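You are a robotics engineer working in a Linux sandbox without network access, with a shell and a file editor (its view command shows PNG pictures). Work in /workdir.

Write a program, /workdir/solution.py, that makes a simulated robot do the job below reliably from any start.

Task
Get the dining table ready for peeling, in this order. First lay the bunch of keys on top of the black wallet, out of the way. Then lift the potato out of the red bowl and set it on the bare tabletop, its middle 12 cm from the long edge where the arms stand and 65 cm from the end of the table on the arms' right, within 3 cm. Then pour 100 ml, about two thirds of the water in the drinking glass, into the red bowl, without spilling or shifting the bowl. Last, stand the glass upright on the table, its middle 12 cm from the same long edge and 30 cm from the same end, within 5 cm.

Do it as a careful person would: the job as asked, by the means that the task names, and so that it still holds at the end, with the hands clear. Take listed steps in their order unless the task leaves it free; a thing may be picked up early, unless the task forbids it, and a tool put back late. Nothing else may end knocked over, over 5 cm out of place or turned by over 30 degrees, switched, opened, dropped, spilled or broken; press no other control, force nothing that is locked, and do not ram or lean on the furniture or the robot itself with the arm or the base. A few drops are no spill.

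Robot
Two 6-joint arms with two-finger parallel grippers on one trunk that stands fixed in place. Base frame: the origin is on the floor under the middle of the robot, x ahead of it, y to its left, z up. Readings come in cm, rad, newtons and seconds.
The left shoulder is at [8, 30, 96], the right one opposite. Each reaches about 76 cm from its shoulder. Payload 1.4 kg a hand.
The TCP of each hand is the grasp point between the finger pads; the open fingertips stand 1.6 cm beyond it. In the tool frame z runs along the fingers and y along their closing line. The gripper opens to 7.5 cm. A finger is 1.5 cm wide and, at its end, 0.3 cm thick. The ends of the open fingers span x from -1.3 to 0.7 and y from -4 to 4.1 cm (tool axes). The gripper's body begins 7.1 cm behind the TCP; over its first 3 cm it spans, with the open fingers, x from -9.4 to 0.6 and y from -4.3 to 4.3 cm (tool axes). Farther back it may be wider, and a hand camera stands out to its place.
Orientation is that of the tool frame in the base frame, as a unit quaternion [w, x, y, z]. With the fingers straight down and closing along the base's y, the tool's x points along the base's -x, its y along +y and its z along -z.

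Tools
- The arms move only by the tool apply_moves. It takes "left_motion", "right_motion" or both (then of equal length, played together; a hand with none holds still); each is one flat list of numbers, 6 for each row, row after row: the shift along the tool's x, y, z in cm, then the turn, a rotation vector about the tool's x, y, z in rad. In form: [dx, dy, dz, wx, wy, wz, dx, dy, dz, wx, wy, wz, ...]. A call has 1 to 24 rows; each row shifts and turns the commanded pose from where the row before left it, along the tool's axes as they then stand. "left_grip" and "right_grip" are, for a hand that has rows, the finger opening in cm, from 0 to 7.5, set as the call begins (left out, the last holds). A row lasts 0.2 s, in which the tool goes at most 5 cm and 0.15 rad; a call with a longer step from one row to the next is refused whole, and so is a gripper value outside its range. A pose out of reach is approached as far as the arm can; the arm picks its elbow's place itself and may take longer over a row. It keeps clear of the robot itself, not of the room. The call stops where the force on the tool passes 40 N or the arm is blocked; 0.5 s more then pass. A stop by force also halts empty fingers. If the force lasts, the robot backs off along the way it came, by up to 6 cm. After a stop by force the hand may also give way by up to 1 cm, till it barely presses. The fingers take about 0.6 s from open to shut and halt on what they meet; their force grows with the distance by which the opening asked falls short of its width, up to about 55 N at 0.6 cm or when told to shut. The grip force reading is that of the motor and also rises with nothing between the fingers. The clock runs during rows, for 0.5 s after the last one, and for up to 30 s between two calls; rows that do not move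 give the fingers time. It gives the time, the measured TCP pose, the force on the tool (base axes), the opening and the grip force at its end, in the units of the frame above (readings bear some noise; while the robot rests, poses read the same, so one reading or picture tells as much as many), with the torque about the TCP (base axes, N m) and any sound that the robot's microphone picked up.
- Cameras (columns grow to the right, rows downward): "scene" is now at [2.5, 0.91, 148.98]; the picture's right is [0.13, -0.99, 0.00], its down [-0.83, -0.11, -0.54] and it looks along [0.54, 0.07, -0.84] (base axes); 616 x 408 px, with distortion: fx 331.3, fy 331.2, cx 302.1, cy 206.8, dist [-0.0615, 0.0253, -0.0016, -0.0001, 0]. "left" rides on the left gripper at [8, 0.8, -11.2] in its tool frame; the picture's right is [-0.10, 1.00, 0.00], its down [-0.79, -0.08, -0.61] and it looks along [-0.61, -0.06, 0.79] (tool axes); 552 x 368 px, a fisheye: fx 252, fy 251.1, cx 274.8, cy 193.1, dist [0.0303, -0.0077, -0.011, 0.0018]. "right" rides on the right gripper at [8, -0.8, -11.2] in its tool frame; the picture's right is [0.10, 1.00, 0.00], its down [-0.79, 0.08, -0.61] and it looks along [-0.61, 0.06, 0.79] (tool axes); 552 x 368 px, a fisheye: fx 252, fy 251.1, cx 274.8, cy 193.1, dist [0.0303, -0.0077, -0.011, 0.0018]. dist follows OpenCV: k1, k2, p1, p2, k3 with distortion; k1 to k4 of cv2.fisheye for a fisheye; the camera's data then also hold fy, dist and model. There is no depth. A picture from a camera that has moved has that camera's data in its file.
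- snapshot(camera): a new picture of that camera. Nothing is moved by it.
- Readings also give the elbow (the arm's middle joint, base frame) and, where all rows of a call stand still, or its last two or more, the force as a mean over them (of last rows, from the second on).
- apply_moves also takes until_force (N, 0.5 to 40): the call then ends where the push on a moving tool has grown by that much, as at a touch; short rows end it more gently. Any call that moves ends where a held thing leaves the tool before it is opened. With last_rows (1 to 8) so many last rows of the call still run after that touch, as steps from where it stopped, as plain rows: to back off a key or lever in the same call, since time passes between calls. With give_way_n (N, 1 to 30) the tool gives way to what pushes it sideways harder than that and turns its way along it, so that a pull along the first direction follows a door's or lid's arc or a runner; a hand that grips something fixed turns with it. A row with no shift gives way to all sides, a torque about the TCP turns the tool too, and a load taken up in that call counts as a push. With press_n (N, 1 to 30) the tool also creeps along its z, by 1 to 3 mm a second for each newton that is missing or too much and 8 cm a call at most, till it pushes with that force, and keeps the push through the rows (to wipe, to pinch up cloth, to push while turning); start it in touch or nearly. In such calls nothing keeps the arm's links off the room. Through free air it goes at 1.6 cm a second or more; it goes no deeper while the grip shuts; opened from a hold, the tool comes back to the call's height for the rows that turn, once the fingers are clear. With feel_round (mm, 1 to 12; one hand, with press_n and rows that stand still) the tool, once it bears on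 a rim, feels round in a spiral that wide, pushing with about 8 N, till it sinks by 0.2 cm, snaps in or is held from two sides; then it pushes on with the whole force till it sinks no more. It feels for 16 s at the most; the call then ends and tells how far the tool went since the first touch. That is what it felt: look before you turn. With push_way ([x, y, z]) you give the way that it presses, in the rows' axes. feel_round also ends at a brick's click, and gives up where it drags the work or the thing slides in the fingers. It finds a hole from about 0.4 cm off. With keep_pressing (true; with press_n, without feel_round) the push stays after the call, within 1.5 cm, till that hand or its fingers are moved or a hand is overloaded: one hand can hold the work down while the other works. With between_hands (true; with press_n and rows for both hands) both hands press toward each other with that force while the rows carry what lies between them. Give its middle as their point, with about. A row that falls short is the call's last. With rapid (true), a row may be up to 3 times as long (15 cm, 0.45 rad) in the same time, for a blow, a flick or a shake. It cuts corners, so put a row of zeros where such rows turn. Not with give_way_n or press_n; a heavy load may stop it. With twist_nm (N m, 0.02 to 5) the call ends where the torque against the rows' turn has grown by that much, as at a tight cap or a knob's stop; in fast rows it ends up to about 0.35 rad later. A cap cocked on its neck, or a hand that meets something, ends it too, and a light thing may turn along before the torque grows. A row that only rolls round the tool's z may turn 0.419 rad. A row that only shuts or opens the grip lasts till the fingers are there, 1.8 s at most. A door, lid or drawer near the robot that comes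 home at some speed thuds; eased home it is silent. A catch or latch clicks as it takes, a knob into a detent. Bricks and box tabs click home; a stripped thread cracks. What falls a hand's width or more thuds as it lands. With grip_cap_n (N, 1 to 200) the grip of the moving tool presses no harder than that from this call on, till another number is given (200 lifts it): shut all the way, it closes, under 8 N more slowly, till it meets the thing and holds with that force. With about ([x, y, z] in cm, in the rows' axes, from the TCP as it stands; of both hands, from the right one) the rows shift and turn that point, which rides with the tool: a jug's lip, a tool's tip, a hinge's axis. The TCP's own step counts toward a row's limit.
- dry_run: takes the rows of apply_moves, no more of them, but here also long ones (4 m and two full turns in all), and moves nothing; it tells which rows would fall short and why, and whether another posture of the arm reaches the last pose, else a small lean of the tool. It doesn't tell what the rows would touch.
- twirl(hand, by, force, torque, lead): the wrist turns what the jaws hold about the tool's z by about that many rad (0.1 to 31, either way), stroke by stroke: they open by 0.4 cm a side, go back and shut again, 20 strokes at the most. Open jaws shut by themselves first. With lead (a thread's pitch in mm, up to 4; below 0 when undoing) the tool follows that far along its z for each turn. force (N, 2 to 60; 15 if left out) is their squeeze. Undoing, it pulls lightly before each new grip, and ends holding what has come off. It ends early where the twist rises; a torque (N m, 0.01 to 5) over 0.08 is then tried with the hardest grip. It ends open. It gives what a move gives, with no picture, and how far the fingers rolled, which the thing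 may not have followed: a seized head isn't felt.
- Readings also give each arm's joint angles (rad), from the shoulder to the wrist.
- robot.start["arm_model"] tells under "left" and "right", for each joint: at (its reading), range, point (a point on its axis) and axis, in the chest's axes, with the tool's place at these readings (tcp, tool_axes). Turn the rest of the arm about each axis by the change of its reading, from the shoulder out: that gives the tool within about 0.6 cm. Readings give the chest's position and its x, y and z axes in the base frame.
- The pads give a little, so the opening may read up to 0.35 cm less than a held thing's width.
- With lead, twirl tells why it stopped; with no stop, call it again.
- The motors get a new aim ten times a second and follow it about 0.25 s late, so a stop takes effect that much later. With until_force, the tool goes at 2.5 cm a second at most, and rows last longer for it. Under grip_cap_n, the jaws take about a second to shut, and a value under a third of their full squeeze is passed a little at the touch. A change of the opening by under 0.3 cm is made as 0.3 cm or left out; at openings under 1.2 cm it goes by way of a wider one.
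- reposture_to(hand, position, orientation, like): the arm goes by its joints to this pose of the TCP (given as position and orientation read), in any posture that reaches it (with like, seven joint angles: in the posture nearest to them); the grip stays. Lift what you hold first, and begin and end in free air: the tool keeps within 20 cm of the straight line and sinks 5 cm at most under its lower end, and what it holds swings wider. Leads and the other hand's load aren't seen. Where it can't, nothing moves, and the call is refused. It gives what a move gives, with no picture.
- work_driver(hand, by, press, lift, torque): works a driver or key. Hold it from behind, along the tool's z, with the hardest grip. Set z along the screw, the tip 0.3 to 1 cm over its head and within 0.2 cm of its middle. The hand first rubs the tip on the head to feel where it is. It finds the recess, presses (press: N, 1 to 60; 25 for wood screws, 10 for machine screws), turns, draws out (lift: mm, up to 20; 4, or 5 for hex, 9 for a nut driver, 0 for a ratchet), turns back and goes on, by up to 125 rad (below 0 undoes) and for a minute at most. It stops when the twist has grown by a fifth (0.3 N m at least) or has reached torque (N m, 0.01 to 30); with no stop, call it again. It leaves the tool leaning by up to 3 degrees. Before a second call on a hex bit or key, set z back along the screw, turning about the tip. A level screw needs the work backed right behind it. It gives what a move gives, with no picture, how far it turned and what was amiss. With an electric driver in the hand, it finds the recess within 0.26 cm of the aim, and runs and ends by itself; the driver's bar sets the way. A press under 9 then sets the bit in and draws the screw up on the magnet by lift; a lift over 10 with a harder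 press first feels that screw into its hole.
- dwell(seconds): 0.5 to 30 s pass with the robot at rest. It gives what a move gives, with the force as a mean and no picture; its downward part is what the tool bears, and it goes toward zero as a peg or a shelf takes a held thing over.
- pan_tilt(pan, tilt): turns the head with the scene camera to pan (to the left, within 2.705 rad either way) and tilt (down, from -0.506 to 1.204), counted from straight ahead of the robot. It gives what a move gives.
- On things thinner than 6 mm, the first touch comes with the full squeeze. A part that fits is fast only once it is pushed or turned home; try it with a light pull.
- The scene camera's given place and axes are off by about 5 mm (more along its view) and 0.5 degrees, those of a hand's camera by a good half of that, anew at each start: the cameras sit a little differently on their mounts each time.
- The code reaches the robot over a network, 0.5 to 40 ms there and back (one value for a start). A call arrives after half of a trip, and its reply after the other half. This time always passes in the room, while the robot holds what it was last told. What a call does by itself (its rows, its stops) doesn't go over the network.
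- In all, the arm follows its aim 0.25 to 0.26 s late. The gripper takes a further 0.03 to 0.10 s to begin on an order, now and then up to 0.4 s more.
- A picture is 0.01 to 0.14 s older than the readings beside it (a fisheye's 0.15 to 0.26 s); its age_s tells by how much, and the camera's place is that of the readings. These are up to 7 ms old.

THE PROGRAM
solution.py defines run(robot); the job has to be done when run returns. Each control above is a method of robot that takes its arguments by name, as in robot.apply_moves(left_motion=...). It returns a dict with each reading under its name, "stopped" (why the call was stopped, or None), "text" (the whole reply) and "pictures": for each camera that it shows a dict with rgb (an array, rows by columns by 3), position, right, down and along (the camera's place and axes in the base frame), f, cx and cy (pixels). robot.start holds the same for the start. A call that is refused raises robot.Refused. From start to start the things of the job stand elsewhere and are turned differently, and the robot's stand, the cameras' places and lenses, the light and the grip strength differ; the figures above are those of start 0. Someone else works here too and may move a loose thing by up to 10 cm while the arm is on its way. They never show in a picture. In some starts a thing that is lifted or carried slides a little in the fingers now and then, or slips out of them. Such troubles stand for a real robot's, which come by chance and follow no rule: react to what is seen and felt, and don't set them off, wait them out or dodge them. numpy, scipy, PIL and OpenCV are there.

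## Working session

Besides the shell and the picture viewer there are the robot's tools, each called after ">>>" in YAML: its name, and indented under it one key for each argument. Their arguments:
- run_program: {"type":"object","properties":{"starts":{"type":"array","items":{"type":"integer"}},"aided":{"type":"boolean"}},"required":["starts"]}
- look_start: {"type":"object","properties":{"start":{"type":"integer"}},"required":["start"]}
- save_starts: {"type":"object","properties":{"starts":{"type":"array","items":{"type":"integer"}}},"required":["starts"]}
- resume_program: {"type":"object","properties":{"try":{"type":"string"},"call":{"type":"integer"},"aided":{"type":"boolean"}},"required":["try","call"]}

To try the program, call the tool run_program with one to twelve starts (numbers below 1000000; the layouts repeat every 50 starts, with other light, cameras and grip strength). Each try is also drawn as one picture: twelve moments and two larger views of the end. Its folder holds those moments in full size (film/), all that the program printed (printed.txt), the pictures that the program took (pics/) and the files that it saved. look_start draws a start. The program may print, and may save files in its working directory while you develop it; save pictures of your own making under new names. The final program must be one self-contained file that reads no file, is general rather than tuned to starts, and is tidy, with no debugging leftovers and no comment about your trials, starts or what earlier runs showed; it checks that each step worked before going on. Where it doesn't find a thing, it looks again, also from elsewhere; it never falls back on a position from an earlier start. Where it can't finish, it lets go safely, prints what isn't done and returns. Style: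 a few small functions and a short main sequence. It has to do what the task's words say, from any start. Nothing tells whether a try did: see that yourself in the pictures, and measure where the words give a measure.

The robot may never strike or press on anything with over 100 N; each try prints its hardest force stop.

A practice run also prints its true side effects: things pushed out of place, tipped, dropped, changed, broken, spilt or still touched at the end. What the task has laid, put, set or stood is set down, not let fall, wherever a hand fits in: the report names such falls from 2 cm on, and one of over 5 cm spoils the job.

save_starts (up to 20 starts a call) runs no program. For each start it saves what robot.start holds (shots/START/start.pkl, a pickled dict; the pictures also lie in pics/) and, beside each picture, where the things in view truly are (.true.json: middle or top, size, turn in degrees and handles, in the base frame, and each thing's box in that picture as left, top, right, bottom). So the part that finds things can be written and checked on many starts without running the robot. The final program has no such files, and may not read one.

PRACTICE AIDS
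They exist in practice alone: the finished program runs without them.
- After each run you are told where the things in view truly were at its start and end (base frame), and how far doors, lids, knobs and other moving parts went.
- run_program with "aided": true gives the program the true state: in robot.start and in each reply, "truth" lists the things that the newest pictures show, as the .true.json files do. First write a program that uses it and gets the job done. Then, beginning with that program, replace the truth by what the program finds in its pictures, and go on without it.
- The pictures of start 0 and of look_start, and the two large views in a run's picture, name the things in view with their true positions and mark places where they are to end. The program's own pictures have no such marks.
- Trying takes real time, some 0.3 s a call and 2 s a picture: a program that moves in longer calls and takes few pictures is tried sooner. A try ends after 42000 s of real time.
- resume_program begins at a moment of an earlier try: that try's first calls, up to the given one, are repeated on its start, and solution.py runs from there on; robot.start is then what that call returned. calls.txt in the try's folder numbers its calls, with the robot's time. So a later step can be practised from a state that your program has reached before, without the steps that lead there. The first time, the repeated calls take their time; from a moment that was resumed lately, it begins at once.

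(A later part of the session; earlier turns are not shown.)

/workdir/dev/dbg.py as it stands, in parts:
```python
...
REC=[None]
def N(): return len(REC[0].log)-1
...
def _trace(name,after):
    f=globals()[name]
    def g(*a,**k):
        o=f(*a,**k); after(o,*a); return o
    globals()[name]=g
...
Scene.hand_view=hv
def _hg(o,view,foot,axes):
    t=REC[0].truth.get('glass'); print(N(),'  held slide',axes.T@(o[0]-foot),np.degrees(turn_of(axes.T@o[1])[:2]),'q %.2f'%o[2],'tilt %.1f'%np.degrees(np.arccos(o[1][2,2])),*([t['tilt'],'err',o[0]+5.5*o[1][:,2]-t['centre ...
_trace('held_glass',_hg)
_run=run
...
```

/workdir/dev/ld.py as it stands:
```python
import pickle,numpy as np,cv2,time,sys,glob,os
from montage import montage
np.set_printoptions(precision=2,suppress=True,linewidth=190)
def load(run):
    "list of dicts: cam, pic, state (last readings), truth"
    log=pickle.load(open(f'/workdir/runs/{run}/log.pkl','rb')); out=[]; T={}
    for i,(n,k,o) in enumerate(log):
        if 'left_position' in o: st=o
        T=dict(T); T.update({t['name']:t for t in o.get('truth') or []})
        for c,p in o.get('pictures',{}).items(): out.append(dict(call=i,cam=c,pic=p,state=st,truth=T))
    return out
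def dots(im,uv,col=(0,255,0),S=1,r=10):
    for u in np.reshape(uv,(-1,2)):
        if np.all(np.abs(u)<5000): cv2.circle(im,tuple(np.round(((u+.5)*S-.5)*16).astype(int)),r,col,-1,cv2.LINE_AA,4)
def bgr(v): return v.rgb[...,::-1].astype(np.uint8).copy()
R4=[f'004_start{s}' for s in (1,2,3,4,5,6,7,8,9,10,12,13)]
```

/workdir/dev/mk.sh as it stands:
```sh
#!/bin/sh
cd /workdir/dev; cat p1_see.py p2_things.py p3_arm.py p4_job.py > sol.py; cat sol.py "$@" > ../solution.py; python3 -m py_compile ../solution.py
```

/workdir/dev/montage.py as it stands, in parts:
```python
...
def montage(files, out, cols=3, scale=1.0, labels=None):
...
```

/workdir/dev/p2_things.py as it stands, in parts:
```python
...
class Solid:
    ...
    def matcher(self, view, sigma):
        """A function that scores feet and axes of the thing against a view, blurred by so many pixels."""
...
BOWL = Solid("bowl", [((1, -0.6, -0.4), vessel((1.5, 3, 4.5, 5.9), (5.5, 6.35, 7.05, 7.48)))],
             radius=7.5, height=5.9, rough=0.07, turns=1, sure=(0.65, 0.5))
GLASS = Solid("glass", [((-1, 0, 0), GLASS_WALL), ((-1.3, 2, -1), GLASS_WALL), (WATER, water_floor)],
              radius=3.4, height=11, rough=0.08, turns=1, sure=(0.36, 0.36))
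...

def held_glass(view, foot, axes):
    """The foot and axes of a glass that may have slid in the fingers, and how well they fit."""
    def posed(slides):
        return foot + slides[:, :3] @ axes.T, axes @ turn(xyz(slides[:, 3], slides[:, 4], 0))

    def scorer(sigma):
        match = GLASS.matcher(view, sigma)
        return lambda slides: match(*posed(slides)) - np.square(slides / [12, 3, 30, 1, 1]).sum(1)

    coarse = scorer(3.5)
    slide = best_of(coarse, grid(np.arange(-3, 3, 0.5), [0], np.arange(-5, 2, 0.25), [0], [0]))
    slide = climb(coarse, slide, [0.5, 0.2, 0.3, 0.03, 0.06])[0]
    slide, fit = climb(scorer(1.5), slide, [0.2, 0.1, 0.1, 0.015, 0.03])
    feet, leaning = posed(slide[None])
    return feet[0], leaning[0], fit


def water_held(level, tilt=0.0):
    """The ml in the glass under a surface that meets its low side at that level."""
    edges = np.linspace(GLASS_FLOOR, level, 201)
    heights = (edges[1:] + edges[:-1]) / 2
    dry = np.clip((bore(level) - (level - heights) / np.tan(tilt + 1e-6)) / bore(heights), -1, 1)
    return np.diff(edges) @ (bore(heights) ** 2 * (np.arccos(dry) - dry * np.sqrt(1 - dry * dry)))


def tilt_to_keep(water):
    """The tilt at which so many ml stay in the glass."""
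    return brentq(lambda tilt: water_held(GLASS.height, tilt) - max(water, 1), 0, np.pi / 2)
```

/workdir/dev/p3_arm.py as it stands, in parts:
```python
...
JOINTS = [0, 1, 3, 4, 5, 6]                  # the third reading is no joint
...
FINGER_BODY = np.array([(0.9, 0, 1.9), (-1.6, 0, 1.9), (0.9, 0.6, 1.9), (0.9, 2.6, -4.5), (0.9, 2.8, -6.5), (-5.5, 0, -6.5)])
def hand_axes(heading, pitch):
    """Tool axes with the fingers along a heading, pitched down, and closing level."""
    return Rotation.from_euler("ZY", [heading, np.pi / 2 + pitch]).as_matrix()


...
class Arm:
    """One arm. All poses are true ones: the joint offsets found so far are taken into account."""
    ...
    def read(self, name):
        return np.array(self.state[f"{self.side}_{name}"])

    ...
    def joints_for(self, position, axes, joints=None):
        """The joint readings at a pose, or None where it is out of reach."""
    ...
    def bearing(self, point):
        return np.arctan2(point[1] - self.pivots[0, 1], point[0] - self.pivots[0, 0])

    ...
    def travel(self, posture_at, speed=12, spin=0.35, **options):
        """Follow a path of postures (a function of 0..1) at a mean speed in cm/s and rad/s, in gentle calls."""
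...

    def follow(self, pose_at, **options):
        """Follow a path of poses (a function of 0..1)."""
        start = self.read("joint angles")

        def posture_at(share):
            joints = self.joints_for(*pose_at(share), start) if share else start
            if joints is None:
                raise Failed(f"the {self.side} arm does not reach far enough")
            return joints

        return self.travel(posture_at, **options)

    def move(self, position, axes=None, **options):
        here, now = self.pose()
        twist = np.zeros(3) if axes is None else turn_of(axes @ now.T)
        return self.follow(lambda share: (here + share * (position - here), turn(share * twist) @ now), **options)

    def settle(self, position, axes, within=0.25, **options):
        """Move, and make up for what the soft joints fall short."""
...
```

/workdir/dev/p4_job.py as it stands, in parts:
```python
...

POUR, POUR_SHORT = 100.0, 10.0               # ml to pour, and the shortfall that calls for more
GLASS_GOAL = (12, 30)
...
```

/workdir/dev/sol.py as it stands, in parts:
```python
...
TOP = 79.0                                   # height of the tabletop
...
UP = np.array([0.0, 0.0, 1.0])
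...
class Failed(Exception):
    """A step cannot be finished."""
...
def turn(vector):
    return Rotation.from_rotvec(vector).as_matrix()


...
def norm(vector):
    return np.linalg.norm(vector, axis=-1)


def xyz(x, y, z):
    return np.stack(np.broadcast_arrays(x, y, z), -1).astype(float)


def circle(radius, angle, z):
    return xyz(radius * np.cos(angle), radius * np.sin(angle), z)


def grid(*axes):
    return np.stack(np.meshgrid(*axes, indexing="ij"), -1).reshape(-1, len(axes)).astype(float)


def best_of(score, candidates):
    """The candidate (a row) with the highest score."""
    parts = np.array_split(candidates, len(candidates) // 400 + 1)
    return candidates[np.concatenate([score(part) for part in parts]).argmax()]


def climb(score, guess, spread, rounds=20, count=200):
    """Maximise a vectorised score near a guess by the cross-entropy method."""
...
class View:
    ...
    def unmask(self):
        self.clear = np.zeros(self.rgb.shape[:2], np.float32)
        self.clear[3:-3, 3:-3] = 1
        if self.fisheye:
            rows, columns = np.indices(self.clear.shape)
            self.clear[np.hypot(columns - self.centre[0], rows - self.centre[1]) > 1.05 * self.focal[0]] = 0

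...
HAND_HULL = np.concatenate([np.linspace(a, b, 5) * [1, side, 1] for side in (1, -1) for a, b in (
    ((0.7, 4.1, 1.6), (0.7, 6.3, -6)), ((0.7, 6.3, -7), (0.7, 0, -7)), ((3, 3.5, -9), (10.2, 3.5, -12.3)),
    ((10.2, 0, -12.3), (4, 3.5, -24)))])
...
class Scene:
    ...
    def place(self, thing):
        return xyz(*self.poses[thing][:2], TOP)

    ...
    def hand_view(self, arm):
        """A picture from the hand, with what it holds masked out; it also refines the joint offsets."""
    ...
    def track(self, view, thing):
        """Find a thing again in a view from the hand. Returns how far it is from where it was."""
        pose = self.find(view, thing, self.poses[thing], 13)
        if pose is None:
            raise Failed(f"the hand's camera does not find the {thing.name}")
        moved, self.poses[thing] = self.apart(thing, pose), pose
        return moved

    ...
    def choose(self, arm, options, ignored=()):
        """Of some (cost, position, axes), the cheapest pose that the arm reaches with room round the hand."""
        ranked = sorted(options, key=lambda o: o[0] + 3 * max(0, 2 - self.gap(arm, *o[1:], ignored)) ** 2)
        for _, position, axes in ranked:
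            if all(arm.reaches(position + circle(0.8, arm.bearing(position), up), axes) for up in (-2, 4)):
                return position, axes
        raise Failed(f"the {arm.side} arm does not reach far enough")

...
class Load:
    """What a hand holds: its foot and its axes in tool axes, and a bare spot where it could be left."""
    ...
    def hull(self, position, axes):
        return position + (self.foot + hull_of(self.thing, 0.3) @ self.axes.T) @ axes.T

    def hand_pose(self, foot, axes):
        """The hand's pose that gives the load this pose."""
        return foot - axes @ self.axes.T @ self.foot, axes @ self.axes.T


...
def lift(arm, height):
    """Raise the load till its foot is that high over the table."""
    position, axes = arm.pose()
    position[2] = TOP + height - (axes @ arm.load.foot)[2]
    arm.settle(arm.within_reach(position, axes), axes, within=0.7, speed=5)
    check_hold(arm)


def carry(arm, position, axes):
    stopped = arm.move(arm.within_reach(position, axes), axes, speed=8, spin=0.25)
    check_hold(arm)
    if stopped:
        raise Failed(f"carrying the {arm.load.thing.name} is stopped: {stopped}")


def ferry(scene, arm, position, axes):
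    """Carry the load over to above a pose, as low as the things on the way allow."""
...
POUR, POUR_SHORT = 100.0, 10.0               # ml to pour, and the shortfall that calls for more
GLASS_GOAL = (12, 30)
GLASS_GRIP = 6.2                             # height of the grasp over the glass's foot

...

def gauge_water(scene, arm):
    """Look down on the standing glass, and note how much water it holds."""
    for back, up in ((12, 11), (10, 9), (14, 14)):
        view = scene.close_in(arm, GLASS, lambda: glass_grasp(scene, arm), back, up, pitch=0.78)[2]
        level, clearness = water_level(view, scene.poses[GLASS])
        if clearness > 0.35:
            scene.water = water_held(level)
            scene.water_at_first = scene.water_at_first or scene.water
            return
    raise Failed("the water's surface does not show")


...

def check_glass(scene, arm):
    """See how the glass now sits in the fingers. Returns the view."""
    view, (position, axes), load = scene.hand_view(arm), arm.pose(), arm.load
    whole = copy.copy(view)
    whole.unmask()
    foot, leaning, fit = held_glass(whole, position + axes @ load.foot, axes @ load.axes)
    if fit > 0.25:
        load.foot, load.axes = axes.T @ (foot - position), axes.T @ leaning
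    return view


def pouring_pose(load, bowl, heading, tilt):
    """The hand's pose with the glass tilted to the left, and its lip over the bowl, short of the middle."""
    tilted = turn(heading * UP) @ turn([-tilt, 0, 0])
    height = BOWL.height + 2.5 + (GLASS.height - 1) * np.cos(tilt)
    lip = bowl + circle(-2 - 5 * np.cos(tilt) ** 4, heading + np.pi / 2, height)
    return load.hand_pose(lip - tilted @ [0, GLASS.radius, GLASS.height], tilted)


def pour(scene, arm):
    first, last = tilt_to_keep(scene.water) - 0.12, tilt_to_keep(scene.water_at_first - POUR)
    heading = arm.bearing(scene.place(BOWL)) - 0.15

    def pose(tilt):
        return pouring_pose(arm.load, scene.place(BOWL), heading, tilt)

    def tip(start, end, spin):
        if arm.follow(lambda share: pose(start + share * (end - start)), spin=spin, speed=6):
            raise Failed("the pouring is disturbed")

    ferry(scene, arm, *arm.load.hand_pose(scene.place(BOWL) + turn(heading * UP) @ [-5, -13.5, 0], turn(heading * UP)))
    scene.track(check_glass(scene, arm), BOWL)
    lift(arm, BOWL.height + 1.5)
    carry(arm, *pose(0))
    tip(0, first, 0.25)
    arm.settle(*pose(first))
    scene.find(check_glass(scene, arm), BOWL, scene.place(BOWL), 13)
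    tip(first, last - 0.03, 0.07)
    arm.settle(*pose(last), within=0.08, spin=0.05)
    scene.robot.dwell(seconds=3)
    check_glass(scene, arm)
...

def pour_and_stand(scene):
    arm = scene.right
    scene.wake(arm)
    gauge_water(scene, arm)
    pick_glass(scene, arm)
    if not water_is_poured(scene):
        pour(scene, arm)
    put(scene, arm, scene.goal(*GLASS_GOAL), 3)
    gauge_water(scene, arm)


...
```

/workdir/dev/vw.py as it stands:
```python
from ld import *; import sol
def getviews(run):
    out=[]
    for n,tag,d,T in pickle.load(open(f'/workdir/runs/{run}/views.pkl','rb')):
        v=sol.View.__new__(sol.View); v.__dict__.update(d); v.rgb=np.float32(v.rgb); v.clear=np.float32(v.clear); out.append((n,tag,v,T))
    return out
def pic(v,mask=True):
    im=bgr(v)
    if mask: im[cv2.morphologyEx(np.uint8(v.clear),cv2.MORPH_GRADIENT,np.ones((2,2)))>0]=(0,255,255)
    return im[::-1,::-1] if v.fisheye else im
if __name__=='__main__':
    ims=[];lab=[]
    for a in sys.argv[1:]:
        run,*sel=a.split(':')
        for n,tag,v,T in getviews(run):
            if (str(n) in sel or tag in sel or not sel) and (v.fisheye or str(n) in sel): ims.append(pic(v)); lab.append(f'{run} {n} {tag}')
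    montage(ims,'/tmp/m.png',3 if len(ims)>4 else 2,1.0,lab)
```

View /tmp/m.png

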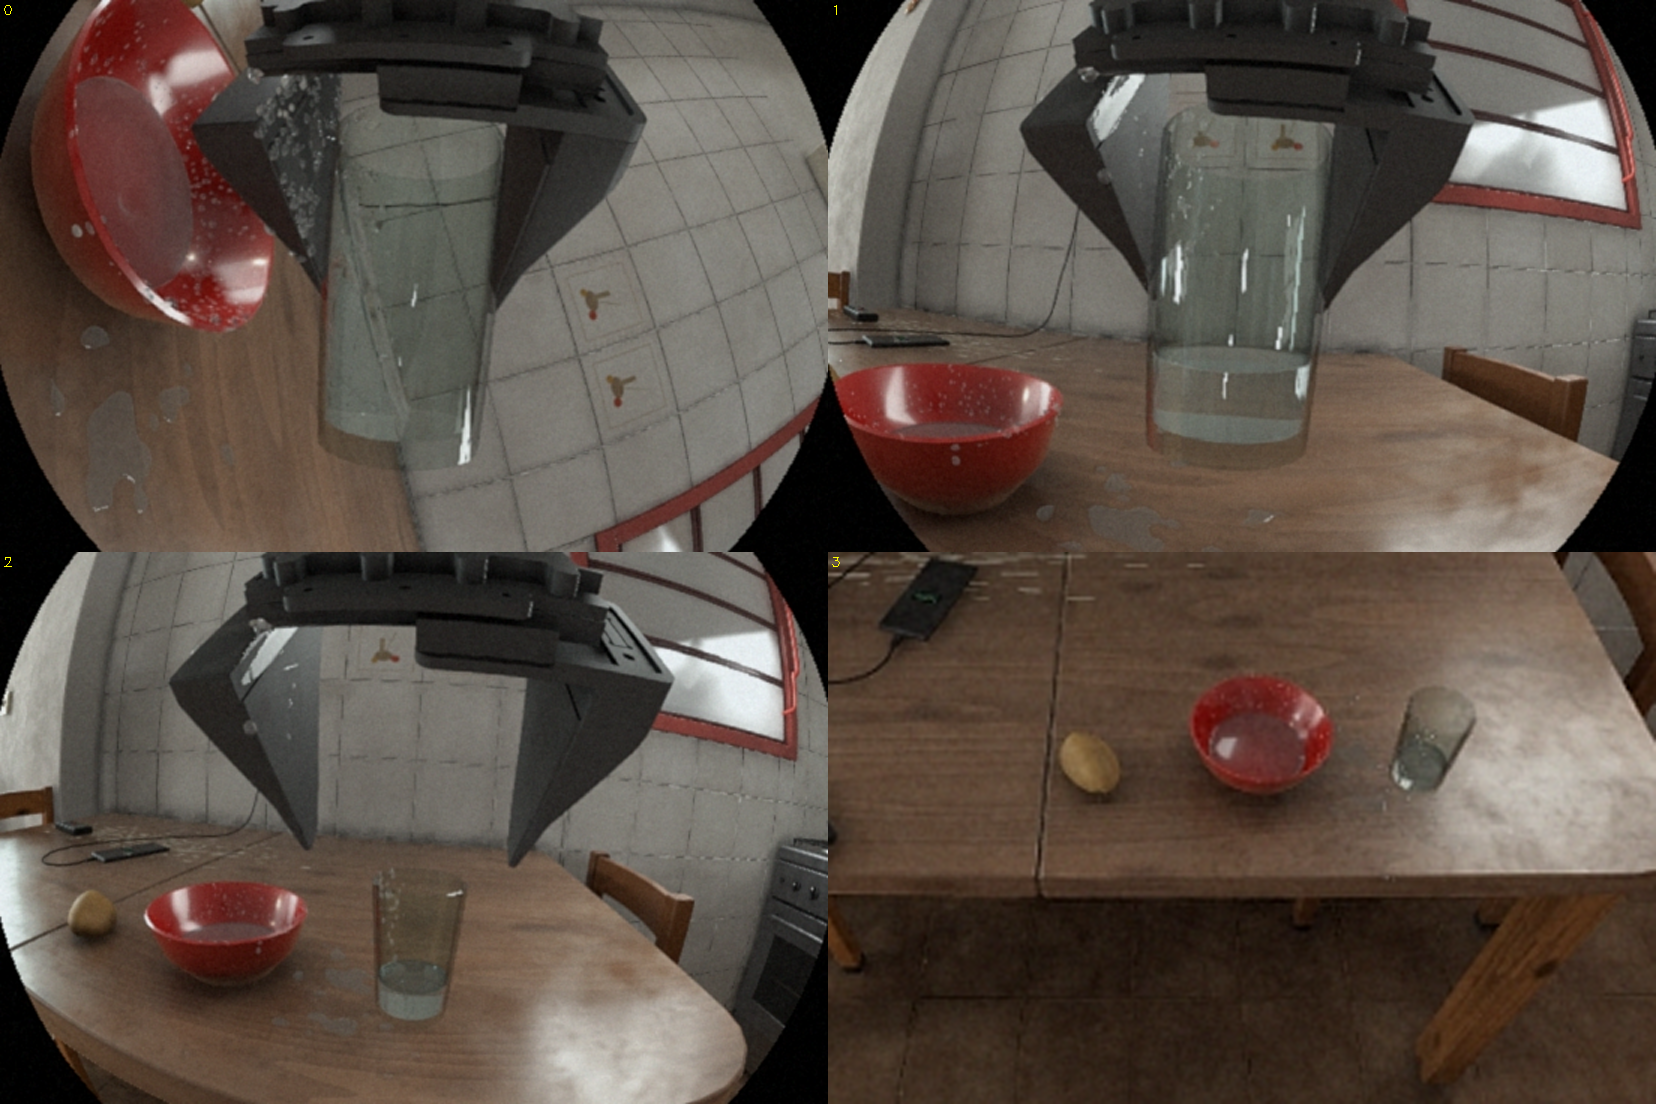

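View /workdir/runs/015_start1/film.png

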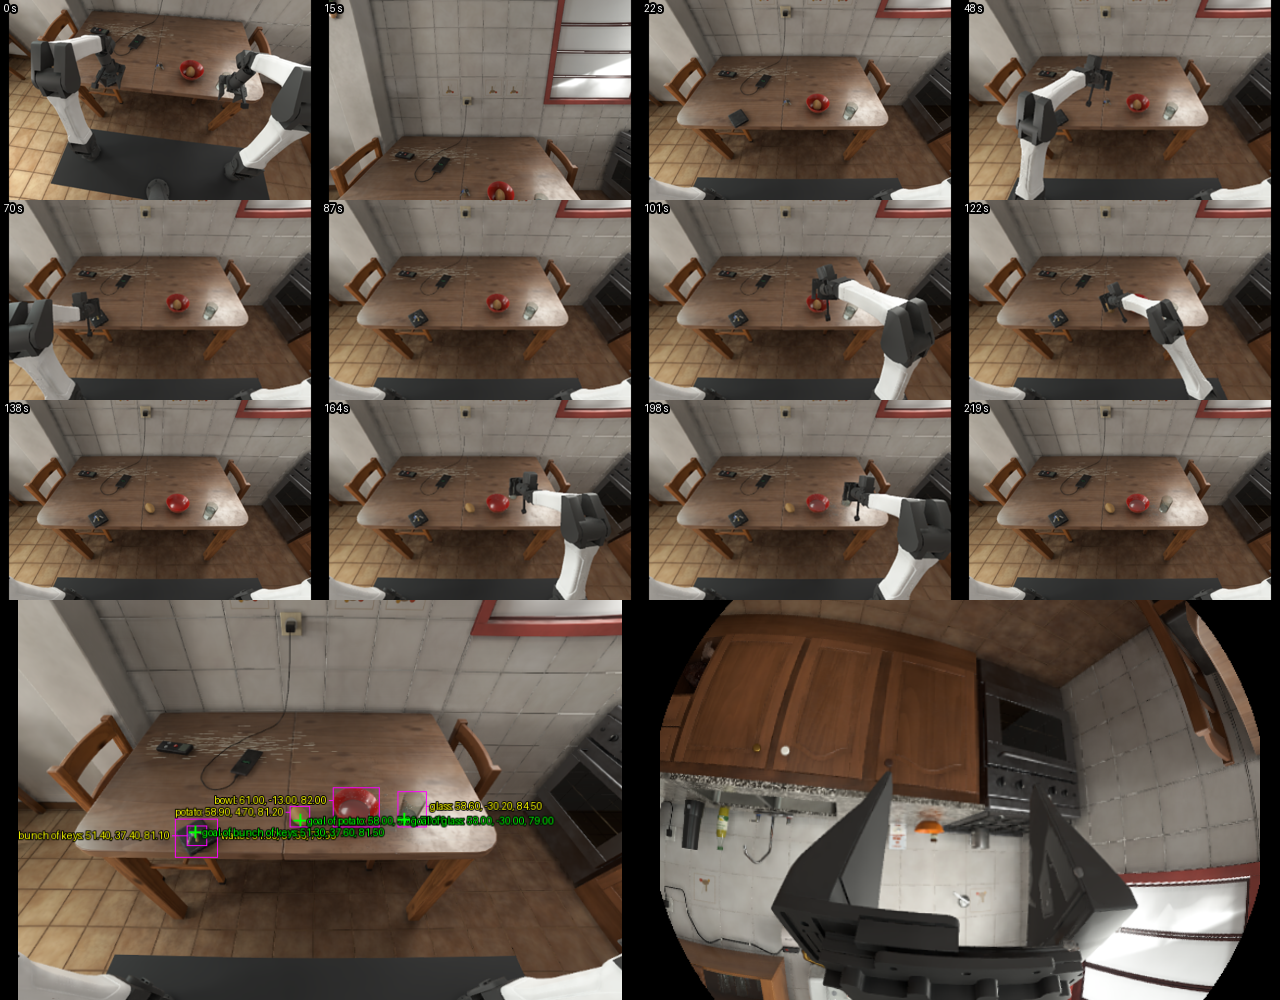

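```bash
cd /workdir
ls shots | tr '\n' ' '; python3 - <<'E'
import json,glob,numpy as np
for s in sorted(int(p.split('/')[-1]) for p in glob.glob('/workdir/shots/*')):
    T={}
    for f in glob.glob(f'/workdir/shots/{s}/pics/*.true.json')+glob.glob(f'/workdir/shots/{s}/*.true.json'):
        d=json.load(open(f)); d=d if isinstance(d,list) else d.get('things',d)
        for t in d: T[t['name']]=t
    o=[]
    for n in ('dining table','bunch of keys','wallet','bowl','potato','glass'):
        t=T.get(n); o.append(f"{n[:5]} "+(' '.join('%5.1f'%x for x in (t.get('centre') or t.get('top'))[:2])+(' %4d'%t['yaw'] if n=='potato' else '') if t else '     -     '))
    print('%2d'%s,' | '.join(o))
E
cat runs/015_start1/calls.txt | sed -n 74,84p
```

```text
0 1 10 11 12 13 14 15 16 17 18 19 2 3 4 5 6 7 8 9  0 dinin  92.0  10.0 | bunch  55.2  14.4 | walle  69.0  33.9 | bowl  66.0 -13.0 | potat  66.0 -13.0  180 | glass  68.0 -39.2
 1 dinin  87.0  10.0 | bunch  65.5   7.4 | walle  51.3  37.5 | bowl  61.0 -13.0 | potat  61.0 -13.0  180 | glass  53.1 -31.7
 2 dinin  87.0  10.0 | bunch  67.7  23.8 | walle  54.6  31.0 | bowl  61.0 -13.0 | potat  61.0 -13.0  180 | glass  63.7 -35.4
 3 dinin  87.0   5.0 | bunch  67.5  13.4 | walle  64.9  35.5 | bowl  61.0 -18.0 | potat  61.0 -18.0  180 | glass  62.7 -44.4
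 4 dinin  87.0   5.0 | bunch  49.0   6.7 | walle  56.0  26.7 | bowl  61.0 -18.0 | potat  61.0 -18.0  180 | glass  53.8 -43.0
 5 dinin  87.0   5.0 | bunch  66.0   9.8 | walle  53.2  14.8 | bowl  61.0 -18.0 | potat  61.0 -18.0  180 | glass  57.0 -40.4
 6 dinin  87.0   0.0 | bunch  66.3   0.8 | walle  55.9  29.2 | bowl  61.0 -23.0 | potat  61.0 -23.0  180 | glass  55.9 -53.3
 7 dinin  87.0   5.0 | bunch  51.8   5.6 | walle  53.4  24.4 | bowl  61.0 -18.0 | potat  61.0 -18.0  180 | glass  60.4 -51.1
 8 dinin  92.0   0.0 | bunch  55.9  -3.7 | walle  57.2  33.2 | bowl  66.0 -23.0 | potat  66.0 -23.0  180 | glass  58.6 -40.4
 9 dinin  87.0  10.0 | bunch  62.6  18.4 | walle  56.4  31.8 | bowl  61.0 -13.0 | potat  61.0 -13.0  180 | glass  72.3 -38.8
10 dinin  87.0  10.0 | bunch  48.9  10.3 | walle  64.0  34.7 | bowl  61.0 -13.0 | potat  61.0 -13.0  180 | glass  66.2 -30.0
11 dinin  87.0  10.0 | bunch  63.2  12.1 | walle  61.0  36.4 | bowl  61.0 -13.0 | potat  61.0 -13.0  180 | glass  68.1 -40.5
12 dinin  92.0   5.0 | bunch  58.8  16.9 | walle  71.1  28.3 | bowl  66.0 -18.0 | potat  66.0 -18.0  180 | glass  74.3 -34.9
13 dinin  87.0   5.0 | bunch  63.9  13.4 | walle  60.5  28.3 | bowl  61.0 -18.0 | potat  61.0 -18.0  180 | glass  50.8 -46.6
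14 dinin  87.0   5.0 | bunch  57.6   0.2 | walle  61.3  20.2 | bowl  61.0 -18.0 | potat  61.0 -18.0  180 | glass  64.2 -31.4
15 dinin  87.0  10.0 | bunch  54.1   5.4 | walle  61.5  17.8 | bowl  61.0 -13.0 | potat  61.0 -13.0  180 | glass  62.4 -38.3
16 dinin  87.0   5.0 | bunch  56.1   2.2 | walle  56.5  33.3 | bowl  61.0 -18.0 | potat  61.0 -18.0  180 | glass  50.1 -44.4
17 dinin  87.0   5.0 | bunch  65.7   2.8 | walle  61.7  24.2 | bowl  61.0 -18.0 | potat  61.0 -18.0  180 | glass  63.6 -41.3
18 dinin  92.0   0.0 | bunch  63.4  15.2 | walle  67.5  31.2 | bowl  66.0 -23.0 | potat  66.0 -23.0  180 | glass  63.3 -55.1
19 dinin  87.0  10.0 | bunch  53.2  16.7 | walle  53.0  40.7 | bowl  61.0 -13.0 | potat  61.0 -13.0  180 | glass  54.1 -34.0
74 123.9 s apply_moves
75 124.8 s apply_moves
76 126.2 s apply_moves
77 131.3 s apply_moves
78 136.4 s apply_moves
79 137.4 s pan_tilt
80 138.5 s dwell
81 138.5 s snapshot
82 144.2 s apply_moves
83 145.1 s apply_moves
84 146.1 s dwell
```

```bash
cd /workdir/dev; python3 - <<'E'
import re
s=open('p3_arm.py').read()
old=s[s.index('    def follow(self'):s.index('    def move(self')]
new='''    def follow(self, pose_at, **options):
        """Follow a path of poses (a function of 0..1), merging into it from where the hand is."""
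        start = self.read("joint angles")

        def on_path(share):
            joints = self.joints_for(*pose_at(share), start)
            if joints is None:
                raise Failed(f"the {self.side} arm does not reach far enough")
            return joints

        joining = self.joints_for(*pose_at(0), start)
        off = 0 if joining is None else start - joining
        return self.travel(lambda share: on_path(share) + (1 - share) * off if share else start, **options)

'''
open('p3_arm.py','w').write(s.replace(old,new))

s=open('p2_things.py').read()
old=s[s.index('def held_glass'):s.index('def water_held')]
new='''def held_glass(view, foot, axes):
    """How far the glass has slid in the fingers from a pose, along its own axes, and how well that fits."""
    def scorer(sigma):
        match = GLASS.matcher(view, sigma)
        return lambda slides: (match(foot + slides @ axes.T, np.tile(axes, (len(slides), 1, 1)))
                               - np.square(slides / [6, 2, 30]).sum(1))

    slide = best_of(scorer(3.5), grid(np.arange(-2, 2.1, 0.5), [0], np.arange(-5, 2, 0.25)))
    return climb(scorer(1.8), slide, [0.4, 0.15, 0.25])


'''
open('p2_things.py','w').write(s.replace(old,new))

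s=open('p4_job.py').read()
old=s[s.index('GLASS_GRIP = '):s.index('def gauge_water')]
new='''POUR_AHEAD = 0.5                             # the glass tips left and this far ahead, to pour clear of the finger


def glass_grasp(scene, arm):
    """As low on the glass as the hand's camera allows."""
    glass, options = scene.place(GLASS), []
    for aside, pitch in grid(np.arange(-0.9, 1, 0.1), [0.47, 0.42, 0.37]):
        axes = hand_axes(arm.bearing(glass) + aside, pitch)
        options.append((2 * aside ** 2 - 10 * pitch, glass + (1.7 - (HAND_HULL @ axes[2]).min()) * UP, axes))
    return scene.choose(arm, options, [GLASS])


'''
s=s.replace(old,new)
old=s[s.index('def check_glass'):s.index('def pour_and_stand')]
new='''def check_glass(scene, arm):
    """See how the glass now sits in the fingers. Returns the view."""
    view, (position, axes), load = scene.hand_view(arm), arm.pose(), arm.load
    whole = copy.copy(view)
    whole.unmask()
    slide, fit = held_glass(whole, position + axes @ load.foot, axes @ load.axes)
    if fit > 0.25 and norm(slide) > 0.5:
        load.foot = load.foot + load.axes @ slide
    return view


def pouring_pose(load, bowl, heading, tilt):
    """The hand's pose with the glass tilted, and its lip over the bowl, short of the middle."""
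    way = np.pi / 2 - POUR_AHEAD
    tilted = turn(heading * UP) @ turn(circle(tilt, way + np.pi / 2, 0))
    height = BOWL.height + 2.5 + (GLASS.height - 1) * np.cos(tilt)
    lip = bowl + circle(-2 - 5 * np.cos(tilt) ** 4, heading + way, height)
    return load.hand_pose(lip - tilted @ circle(GLASS.radius, way, GLASS.height), tilted)


SPIN = 0.07
def pour(scene, arm):
    first, last = tilt_to_keep(scene.water) - 0.12, tilt_to_keep(scene.water_at_first - POUR)
    heading = arm.bearing(scene.place(BOWL)) - 0.15

    def pose(tilt):
        return pouring_pose(arm.load, scene.place(BOWL), heading, tilt)

    def tip(start, end, spin):
        if arm.follow(lambda share: pose(start + share * (end - start)), spin=spin, speed=6):
            raise Failed("the pouring is disturbed")
        print(N(), 'tip %.1f -> %.1f' % (np.degrees(end), np.degrees(np.arccos((arm.pose()[1] @ arm.load.axes)[2, 2]))), arm.pose()[0] - pose(end)[0])

    ferry(scene, arm, *arm.load.hand_pose(scene.place(BOWL) + turn(heading * UP) @ [-5, -13.5, 0], turn(heading * UP)))
    scene.track(check_glass(scene, arm), BOWL)
    lift(arm, BOWL.height + 1.5)
    carry(arm, *pose(0))
    tip(0, first, 0.25)
    arm.settle(*pose(first))
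    tip(first, last, SPIN)
    scene.robot.dwell(seconds=2)
    scene.hand_view(arm)
    tip(last, 0, 0.3)


'''
s=s.replace(old,new)
open('p4_job.py','w').write(s)

s=open('dbg.py').read()
old=s[s.index('def _hg('):s.index("_trace('held_glass'")]
new='''def _hg(o,view,foot,axes):
    t=REC[0].truth.get('glass'); print(N(),'  held slide',o[0],'q %.2f'%o[1],'tilt %.1f'%np.degrees(np.arccos(axes[2,2])),*([t['tilt'],'err',foot+axes@(o[0]+5.5*UP)-t['centre']] if t else []))
'''
open('dbg.py','w').write(s.replace(old,new))
E
./mk.sh dbg.py; cat > /tmp/z.py <<'E'
import sys; sys.path.insert(0,'/workdir/dev')
from vw import *; from sol import *
import sol
log=pickle.load(open('/workdir/runs/015_start1/log.pkl','rb'))
class R: start=log[0][2]
arm=Arm(R,'right')
ax=hand_axes(0,.47); h=1.7-(HAND_HULL@ax[2]).min(); print(h)
load=Load(GLASS,ax.T@(-h*UP),ax.T,None)
FB=np.concatenate([np.linspace(a,b,8)*[1,s,1]+[0,s*3.2,0] for s in(1,-1) for a in FINGER_BODY for b in FINGER_BODY])
for ahead in (0,.3,.5,.7):
  sol.POUR_AHEAD=ahead
  for bowl in ((61,-13),(66,-13),(66,-23),(72,-5),(76,-13),(54,-28)):
    b=xyz(*bowl,TOP); row=[]
    for dh in (-.6,-.4,-.15,.1,.3):
        ok=[arm.joints_for(*pouring_pose(load,b,arm.bearing(b)+dh,t)) for t in np.linspace(0,1.3,8)]
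        row.append('%d'%sum(o is not None for o in ok)+('(%.2f)'%min(np.min(np.minimum(o-arm.limits[:,0],arm.limits[:,1]-o)[JOINTS]) for o in ok) if all(o is not None for o in ok) else '      '))
    print(ahead,bowl,*row)
  for t in (0,.4,.7,.9,1.1,1.27):
    p,A=pouring_pose(load,b,0,t); out=[]
    for pts in (p+HAND_HULL@A.T,p+FB@A.T,load.hull(p,A)):
        o=pts-b; out.append(np.maximum(norm(o[:,:2])-7.5,o[:,2]-5.9).min())
    print('   tilt',t,np.round(out,1))
E
python3 /tmp/z.py
```

```text
5.223495229429821
0 (61, -13) 8(0.31) 8(0.54) 8(0.64) 8(0.58) 8(0.57)
0 (66, -13) 8(0.33) 8(0.55) 8(0.78) 8(0.72) 8(0.71)
0 (66, -23) 8(0.32) 8(0.55) 8(0.72) 8(0.66) 8(0.65)
0 (72, -5) 4       8(0.53) 8(0.78) 6       4      
0 (76, -13) 3       5       8(0.53) 4       3      
0 (54, -28) 8(0.27) 8(0.50) 8(0.39) 8(0.33) 8(0.32)
   tilt 0 [5.4 5.1 1.2]
   tilt 0.4 [4.9 4.7 2.2]
   tilt 0.7 [4.2 4.2 3.3]
   tilt 0.9 [3.7 3.8 3.9]
   tilt 1.1 [2.8 2.8 4.7]
   tilt 1.27 [1.6 1.8 5.2]
0.3 (61, -13) 8(0.35) 8(0.44) 8(0.64) 8(0.90) 8(0.78)
0.3 (66, -13) 6       8(0.45) 8(0.65) 8(0.90) 8(0.78)
0.3 (66, -23) 7       8(0.44) 8(0.65) 8(0.91) 8(0.78)
0.3 (72, -5) 3       4       5       8(0.56) 4      
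0.3 (76, -13) 3       3       4       2       1      
0.3 (54, -28) 8(0.35) 8(0.42) 8(0.62) 8(0.85) 8(0.79)
   tilt 0 [5.4 5.1 1.2]
   tilt 0.4 [4.8 4.6 2.2]
   tilt 0.7 [4.2 4.1 3.3]
   tilt 0.9 [3.6 3.6 3.9]
   tilt 1.1 [3.1 3.1 4.7]
   tilt 1.27 [2.5 2.7 5.2]
0.5 (61, -13) 6       8(0.34) 8(0.63) 8(0.81) 8(0.91)
0.5 (66, -13) 5       6       8(0.64) 8(0.82) 8(0.91)
0.5 (66, -23) 6       7       8(0.64) 8(0.82) 8(0.91)
0.5 (72, -5) 3       4       4       4       2      
0.5 (76, -13) 3       3       3       3       0      
0.5 (54, -28) 8(0.17) 8(0.53) 8(0.61) 8(0.76) 8(0.93)
   tilt 0 [5.4 5.1 1.2]
   tilt 0.4 [4.9 4.6 2.3]
   tilt 0.7 [4.2 4.1 3.3]
   tilt 0.9 [3.7 3.7 3.9]
   tilt 1.1 [3.2 3.2 4.7]
   tilt 1.27 [2.7 2.7 5.3]
0.7 (61, -13) 6       6       8(0.33) 8(0.81) 8(0.93)
0.7 (66, -13) 5       5       6       8(0.45) 8(0.84)
0.7 (66, -23) 5       6       7       8(0.69) 8(0.93)
0.7 (72, -5) 3       3       4       4       3      
0.7 (76, -13) 2       3       3       3       2      
0.7 (54, -28) 7       8(0.24) 8(0.55) 8(0.68) 8(0.84)
   tilt 0 [5.4 5.1 1.2]
   tilt 0.4 [5.  4.7 2.2]
   tilt 0.7 [4.4 4.2 3.3]
   tilt 0.9 [3.9 3.8 3.9]
   tilt 1.1 [3.4 3.4 4.6]
   tilt 1.27 [2.9 2.9 5.2]
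```

>>> resume_program:
  try: "015_start1"
  call: 78
  aided: true

```text
start 1: the program ran to its end; ended at 307 s after 121 calls; force stops 0; side effects: none; picture: runs/016_start1/film.png
truly, at the start (base frame, cm): bunch of keys middle [65.5, 7.4, 79.3], turned 179.0 degrees; wallet middle [51.3, 37.5, 79.9], turned 40.0 degrees; potato middle [61.0, -13.0, 81.7], turned 180.0 degrees; dining table top [87.0, 10.0, 79.0], turned -180.0 degrees; glass middle [53.1, -31.7, 84.5], turned 25.0 degrees; bowl middle [61.0, -13.0, 82.0], turned -180.0 degrees; charging plug middle [79.8, 30.4, 79.4], turned -108.0 degrees
truly, at the end (base frame, cm): bunch of keys middle [51.4, 37.4, 81.1], turned -151.0 degrees; wallet middle [51.3, 37.6, 79.9], turned 40.0 degrees; potato middle [58.9, 4.7, 81.2], turned -143.0 degrees; dining table top [87.0, 10.0, 79.0], turned -180.0 degrees; glass middle [58.5, -29.7, 84.5], turned 26.0 degrees; bowl middle [61.0, -13.0, 82.0], turned 180.0 degrees
12 table [ 0.   -0.05  0.53] 0.38
25   hand glass q 0.57 [ -0.24  -0.04   0.1  -28.05] at [ 52.86 -31.74]
25   level 7.28 q 0.68 ml 149.5
28   hand glass q 0.57 [ -0.43   0.02  -0.02 -18.44] at [ 52.67 -31.68]
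33 lifted glass right t 176.5 at [ 52.45 -31.58  86.64] ypr [-1.76 28.05  0.1 ] w 5.87 30.7
35   held slide [ 0.12 -0.07 -0.08] q 0.48 tilt 1.5 2 err [-0.16  0.06 -0.01]
38   held slide [ 0.1  -0.08 -0.05] q 0.42 tilt 0.5 1 err [-0.16  0.27 -0.03]
38   hand bowl q 0.85 [ 0.21  0.59 -0.17 14.21] at [ 61.21 -12.41]
39 lifted glass right t 182.2 at [ 57.69 -27.56  91.53] ypr [ 7.77 27.16 -0.23] w 5.87 30.9
41 tip 44.4 -> 43.0 [0.51 0.23 1.07]
44 tip 72.4 -> 70.5 [0.81 0.18 0.86]
48 tip 0.0 -> 2.6 [-0.7  -0.33 -0.64]
49 lifted glass right t 206.3 at [ 56.86 -22.52  92.07] ypr [ 6.49 28.86 -1.92] w 5.86 30.0
52   held slide [ 0.17 -0.09  0.02] q 0.47 tilt 0.8 0 err [-0.15 -0.37 -0.02]
60 set down at [ 58.14 -30.07  84.55]
65   hand glass q 0.56 [ -0.37  -0.2   -0.05 -27.8 ] at [ 58.33 -30.1 ]
65   level 3.74 q 0.67 ml 62.7
74   hand glass q 0.57 [ -0.38   0.03  -0.04 -18.66] at [ 58.32 -29.87]
74   level 3.73 q 0.67 ml 62.4
77   hand glass q 0.58 [ -0.33  -0.18  -0.14 -23.88] at [ 58.37 -30.08]
82 lifted glass right t 251.5 at [ 58.26 -29.95  86.68] ypr [-0.03 27.22  0.11] w 5.86 30.7
84   held slide [-0.01 -0.09 -0.07] q 0.44 tilt 0.8 1 err [-0.22 -0.22 -0.04]
87   held slide [ 0.03 -0.01 -0.12] q 0.41 tilt 0.5 1 err [-0.14 -0.07 -0.08]
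87   hand bowl q 0.82 [ 0.25  0.15 -0.13 -0.33] at [ 61.25 -12.85]
88 lifted glass right t 256.9 at [ 57.46 -27.47  91.58] ypr [ 8.14 26.23 -0.08] w 5.86 30.8
90 tip 62.9 -> 61.1 [0.57 0.33 0.46]
94 tip 72.4 -> 71.6 [0.13 0.2  0.32]
98 tip 0.0 -> 2.9 [-0.65 -0.41 -0.46]
100 lifted glass right t 279.6 at [ 57.08 -23.01  92.62] ypr [ 6.65 28.1  -1.88] w 5.85 30.3
103   held slide [ 0.09  0.04 -0.11] q 0.47 tilt 0.2 1 err [-0.08 -0.37 -0.05]
111 set down at [ 58.07 -30.06  84.43]
116   hand glass q 0.56 [ -0.36  -0.19  -0.14 -21.11] at [ 58.14 -29.89]
116   level 3.48 q 0.60 ml 56.7
The table is ready.
calls 121 cpu 14
```

```bash
cd /workdir/dev; cat > pv.py <<'E'
from vw import *
ims=[];lab=[]
for a in sys.argv[1:]:
    run,*sel=a.split(':'); V=getviews(run); done=set()
    if not sel:
        tilted=[n for n,tag,v,T in V if tag=='held' and (v.hand[1]@v.load[1])[2,2]<.6]
        sel=[str(n) for n in tilted[:1]+[n for n,tag,v,T in V if tag=='glass'][-1:]]
    for n,tag,v,T in V:
        if str(n) in sel and n not in done:
            done.add(n); ims.append(cv2.resize(pic(v,False)[:,:460],None,fx=1.5,fy=1.5,interpolation=cv2.INTER_CUBIC)); lab.append(f'{run} {n}')
montage(ims,'/tmp/m.png',2,1.0,lab)
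E
python3 pv.py 016_start1:47:65:97:116
```

```text
(no output)
```

View /tmp/m.png

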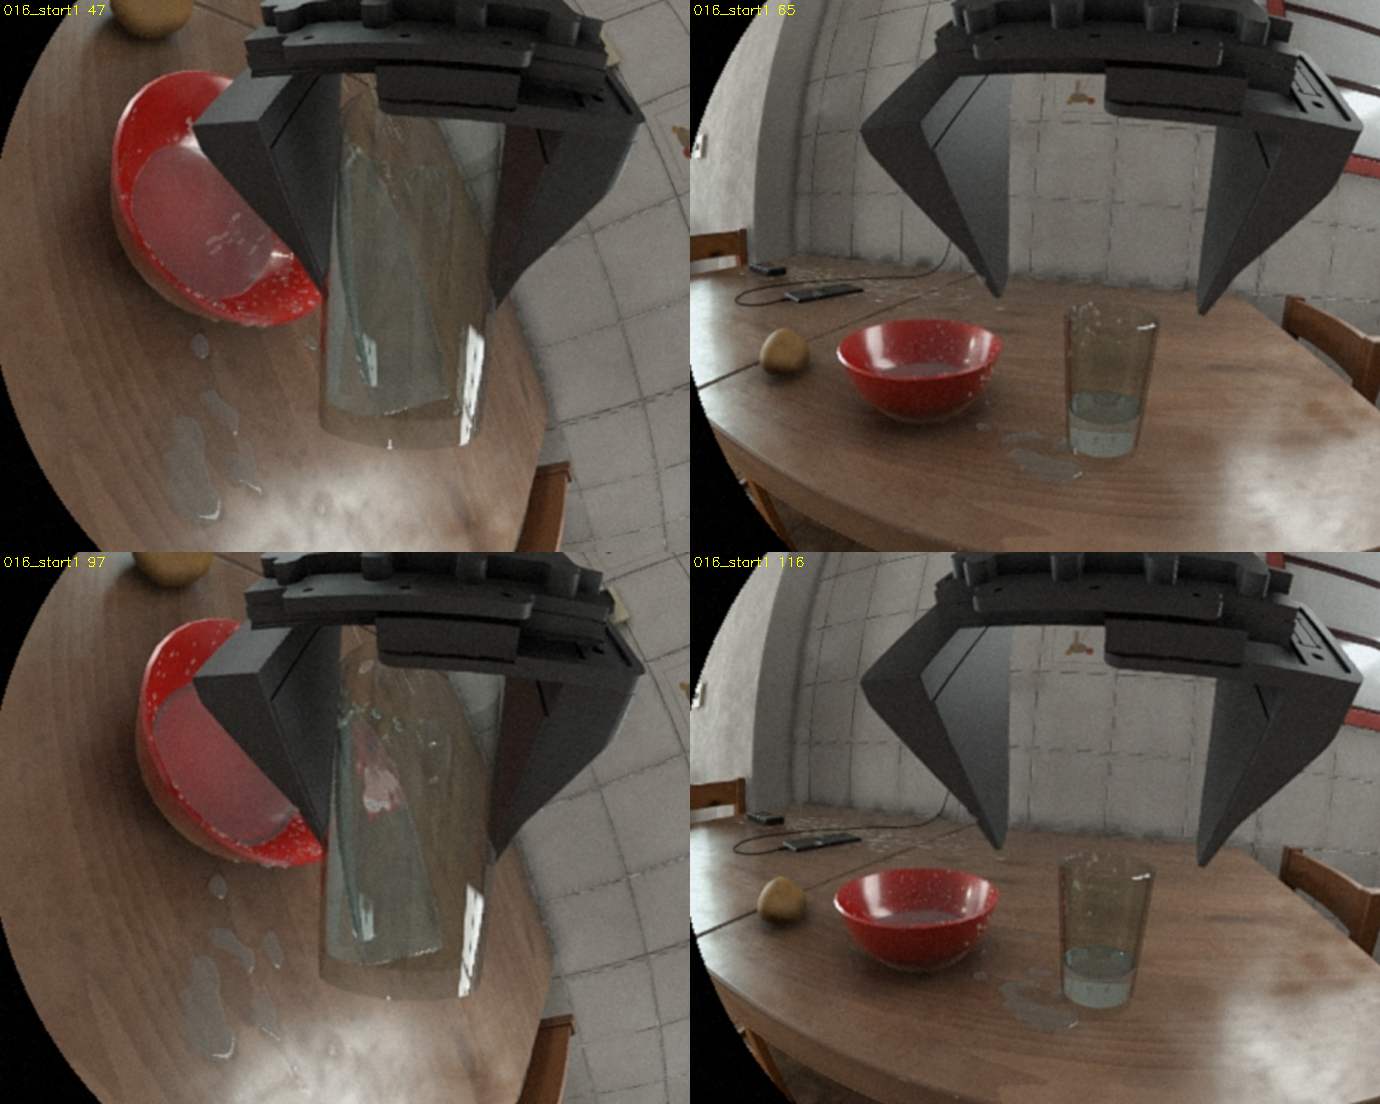

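```bash
cd /workdir/dev; python3 - <<'E'
s=open('p4_job.py').read()
s=s.replace("tilt_to_keep(scene.water) - 0.12, tilt_to_keep(scene.water_at_first - POUR)","tilt_to_keep(scene.water) - RUNUP, tilt_to_keep(scene.water_at_first - POUR - 4.5) + 0.025")
s=s.replace("SPIN = 0.07\n","SPIN, RUNUP = 0.22, 0.25\n").replace("POUR, POUR_SHORT = 100.0, 10.0","POUR, POUR_SHORT = 100.0, 30.0")
s=s.replace("        if arm.follow(lambda share: pose(start + share * (end - start)), spin=spin, speed=6):","        if arm.follow(lambda share: pose(start + share * (end - start)), spin=spin):")
s=s.replace("    scene.robot.dwell(seconds=2)\n","    scene.robot.dwell(seconds=0.5)\n")
open('p4_job.py','w').write(s)
E
./mk.sh dbg.py
```

```text
(no output)
```

>>> resume_program:
  try: "015_start1"
  call: 78
  aided: true

```text
start 1: the program ran to its end; ended at 227 s after 70 calls; force stops 0; side effects: none; picture: runs/017_start1/film.png
truly, at the start (base frame, cm): bunch of keys middle [65.5, 7.4, 79.3], turned 179.0 degrees; wallet middle [51.3, 37.5, 79.9], turned 40.0 degrees; potato middle [61.0, -13.0, 81.7], turned 180.0 degrees; dining table top [87.0, 10.0, 79.0], turned -180.0 degrees; glass middle [53.1, -31.7, 84.5], turned 25.0 degrees; bowl middle [61.0, -13.0, 82.0], turned -180.0 degrees; charging plug middle [79.8, 30.4, 79.4], turned -108.0 degrees
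truly, at the end (base frame, cm): bunch of keys middle [51.4, 37.4, 81.1], turned -151.0 degrees; wallet middle [51.3, 37.6, 79.9], turned 40.0 degrees; potato middle [58.9, 4.7, 81.2], turned -143.0 degrees; dining table top [87.0, 10.0, 79.0], turned -180.0 degrees; glass middle [58.5, -30.0, 84.5], turned 23.0 degrees; bowl middle [61.0, -13.0, 82.0], turned 180.0 degrees
12 table [-0.02 -0.11  0.44] 0.38
25   hand glass q 0.57 [ -0.3   -0.13   0.23 -36.06] at [ 52.8  -31.83]
25   level 7.29 q 0.67 ml 149.7
28   hand glass q 0.57 [ -0.42   0.01   0.09 -14.74] at [ 52.68 -31.69]
34 lifted glass right t 177.1 at [ 52.82 -31.7   87.14] ypr [-1.79 26.58  0.48] w 5.86 27.9
36   held slide [ 0.1  -0.07 -0.17] q 0.45 tilt 0.2 1 err [-0.19 -0.1   0.07]
39   held slide [ 0.19 -0.1  -0.11] q 0.42 tilt 0.5 1 err [-0.15  0.17  0.01]
39   hand bowl q 0.85 [ 0.16  0.51 -0.1   6.57] at [ 61.16 -12.49]
40 lifted glass right t 182.8 at [ 57.72 -27.51  91.68] ypr [ 8.06 26.61 -0.02] w 5.86 27.6
42 tip 36.9 -> 35.9 [0.25 0.11 0.73]
45 tip 74.7 -> 72.8 [0.92 0.18 0.71]
49 tip 0.0 -> 2.7 [-0.79 -0.35 -0.52]
50 lifted glass right t 201.1 at [ 56.73 -22.6   92.28] ypr [ 6.85 28.35 -0.85] w 5.85 27.7
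53   held slide [ 0.23 -0.06 -0.08] q 0.47 tilt 0.4 1 err [ 0.01 -0.22 -0.01]
62 set down at [ 58.17 -30.16  84.64]
65   hand glass q 0.57 [ -0.29  -0.18   0.06 -14.03] at [ 58.21 -30.18]
65   level 3.60 q 0.66 ml 59.5
The table is ready.
calls 70 cpu 8
```

```bash
cd /workdir/dev; python3 pv.py 017_start1
```

```text
(no output)
```

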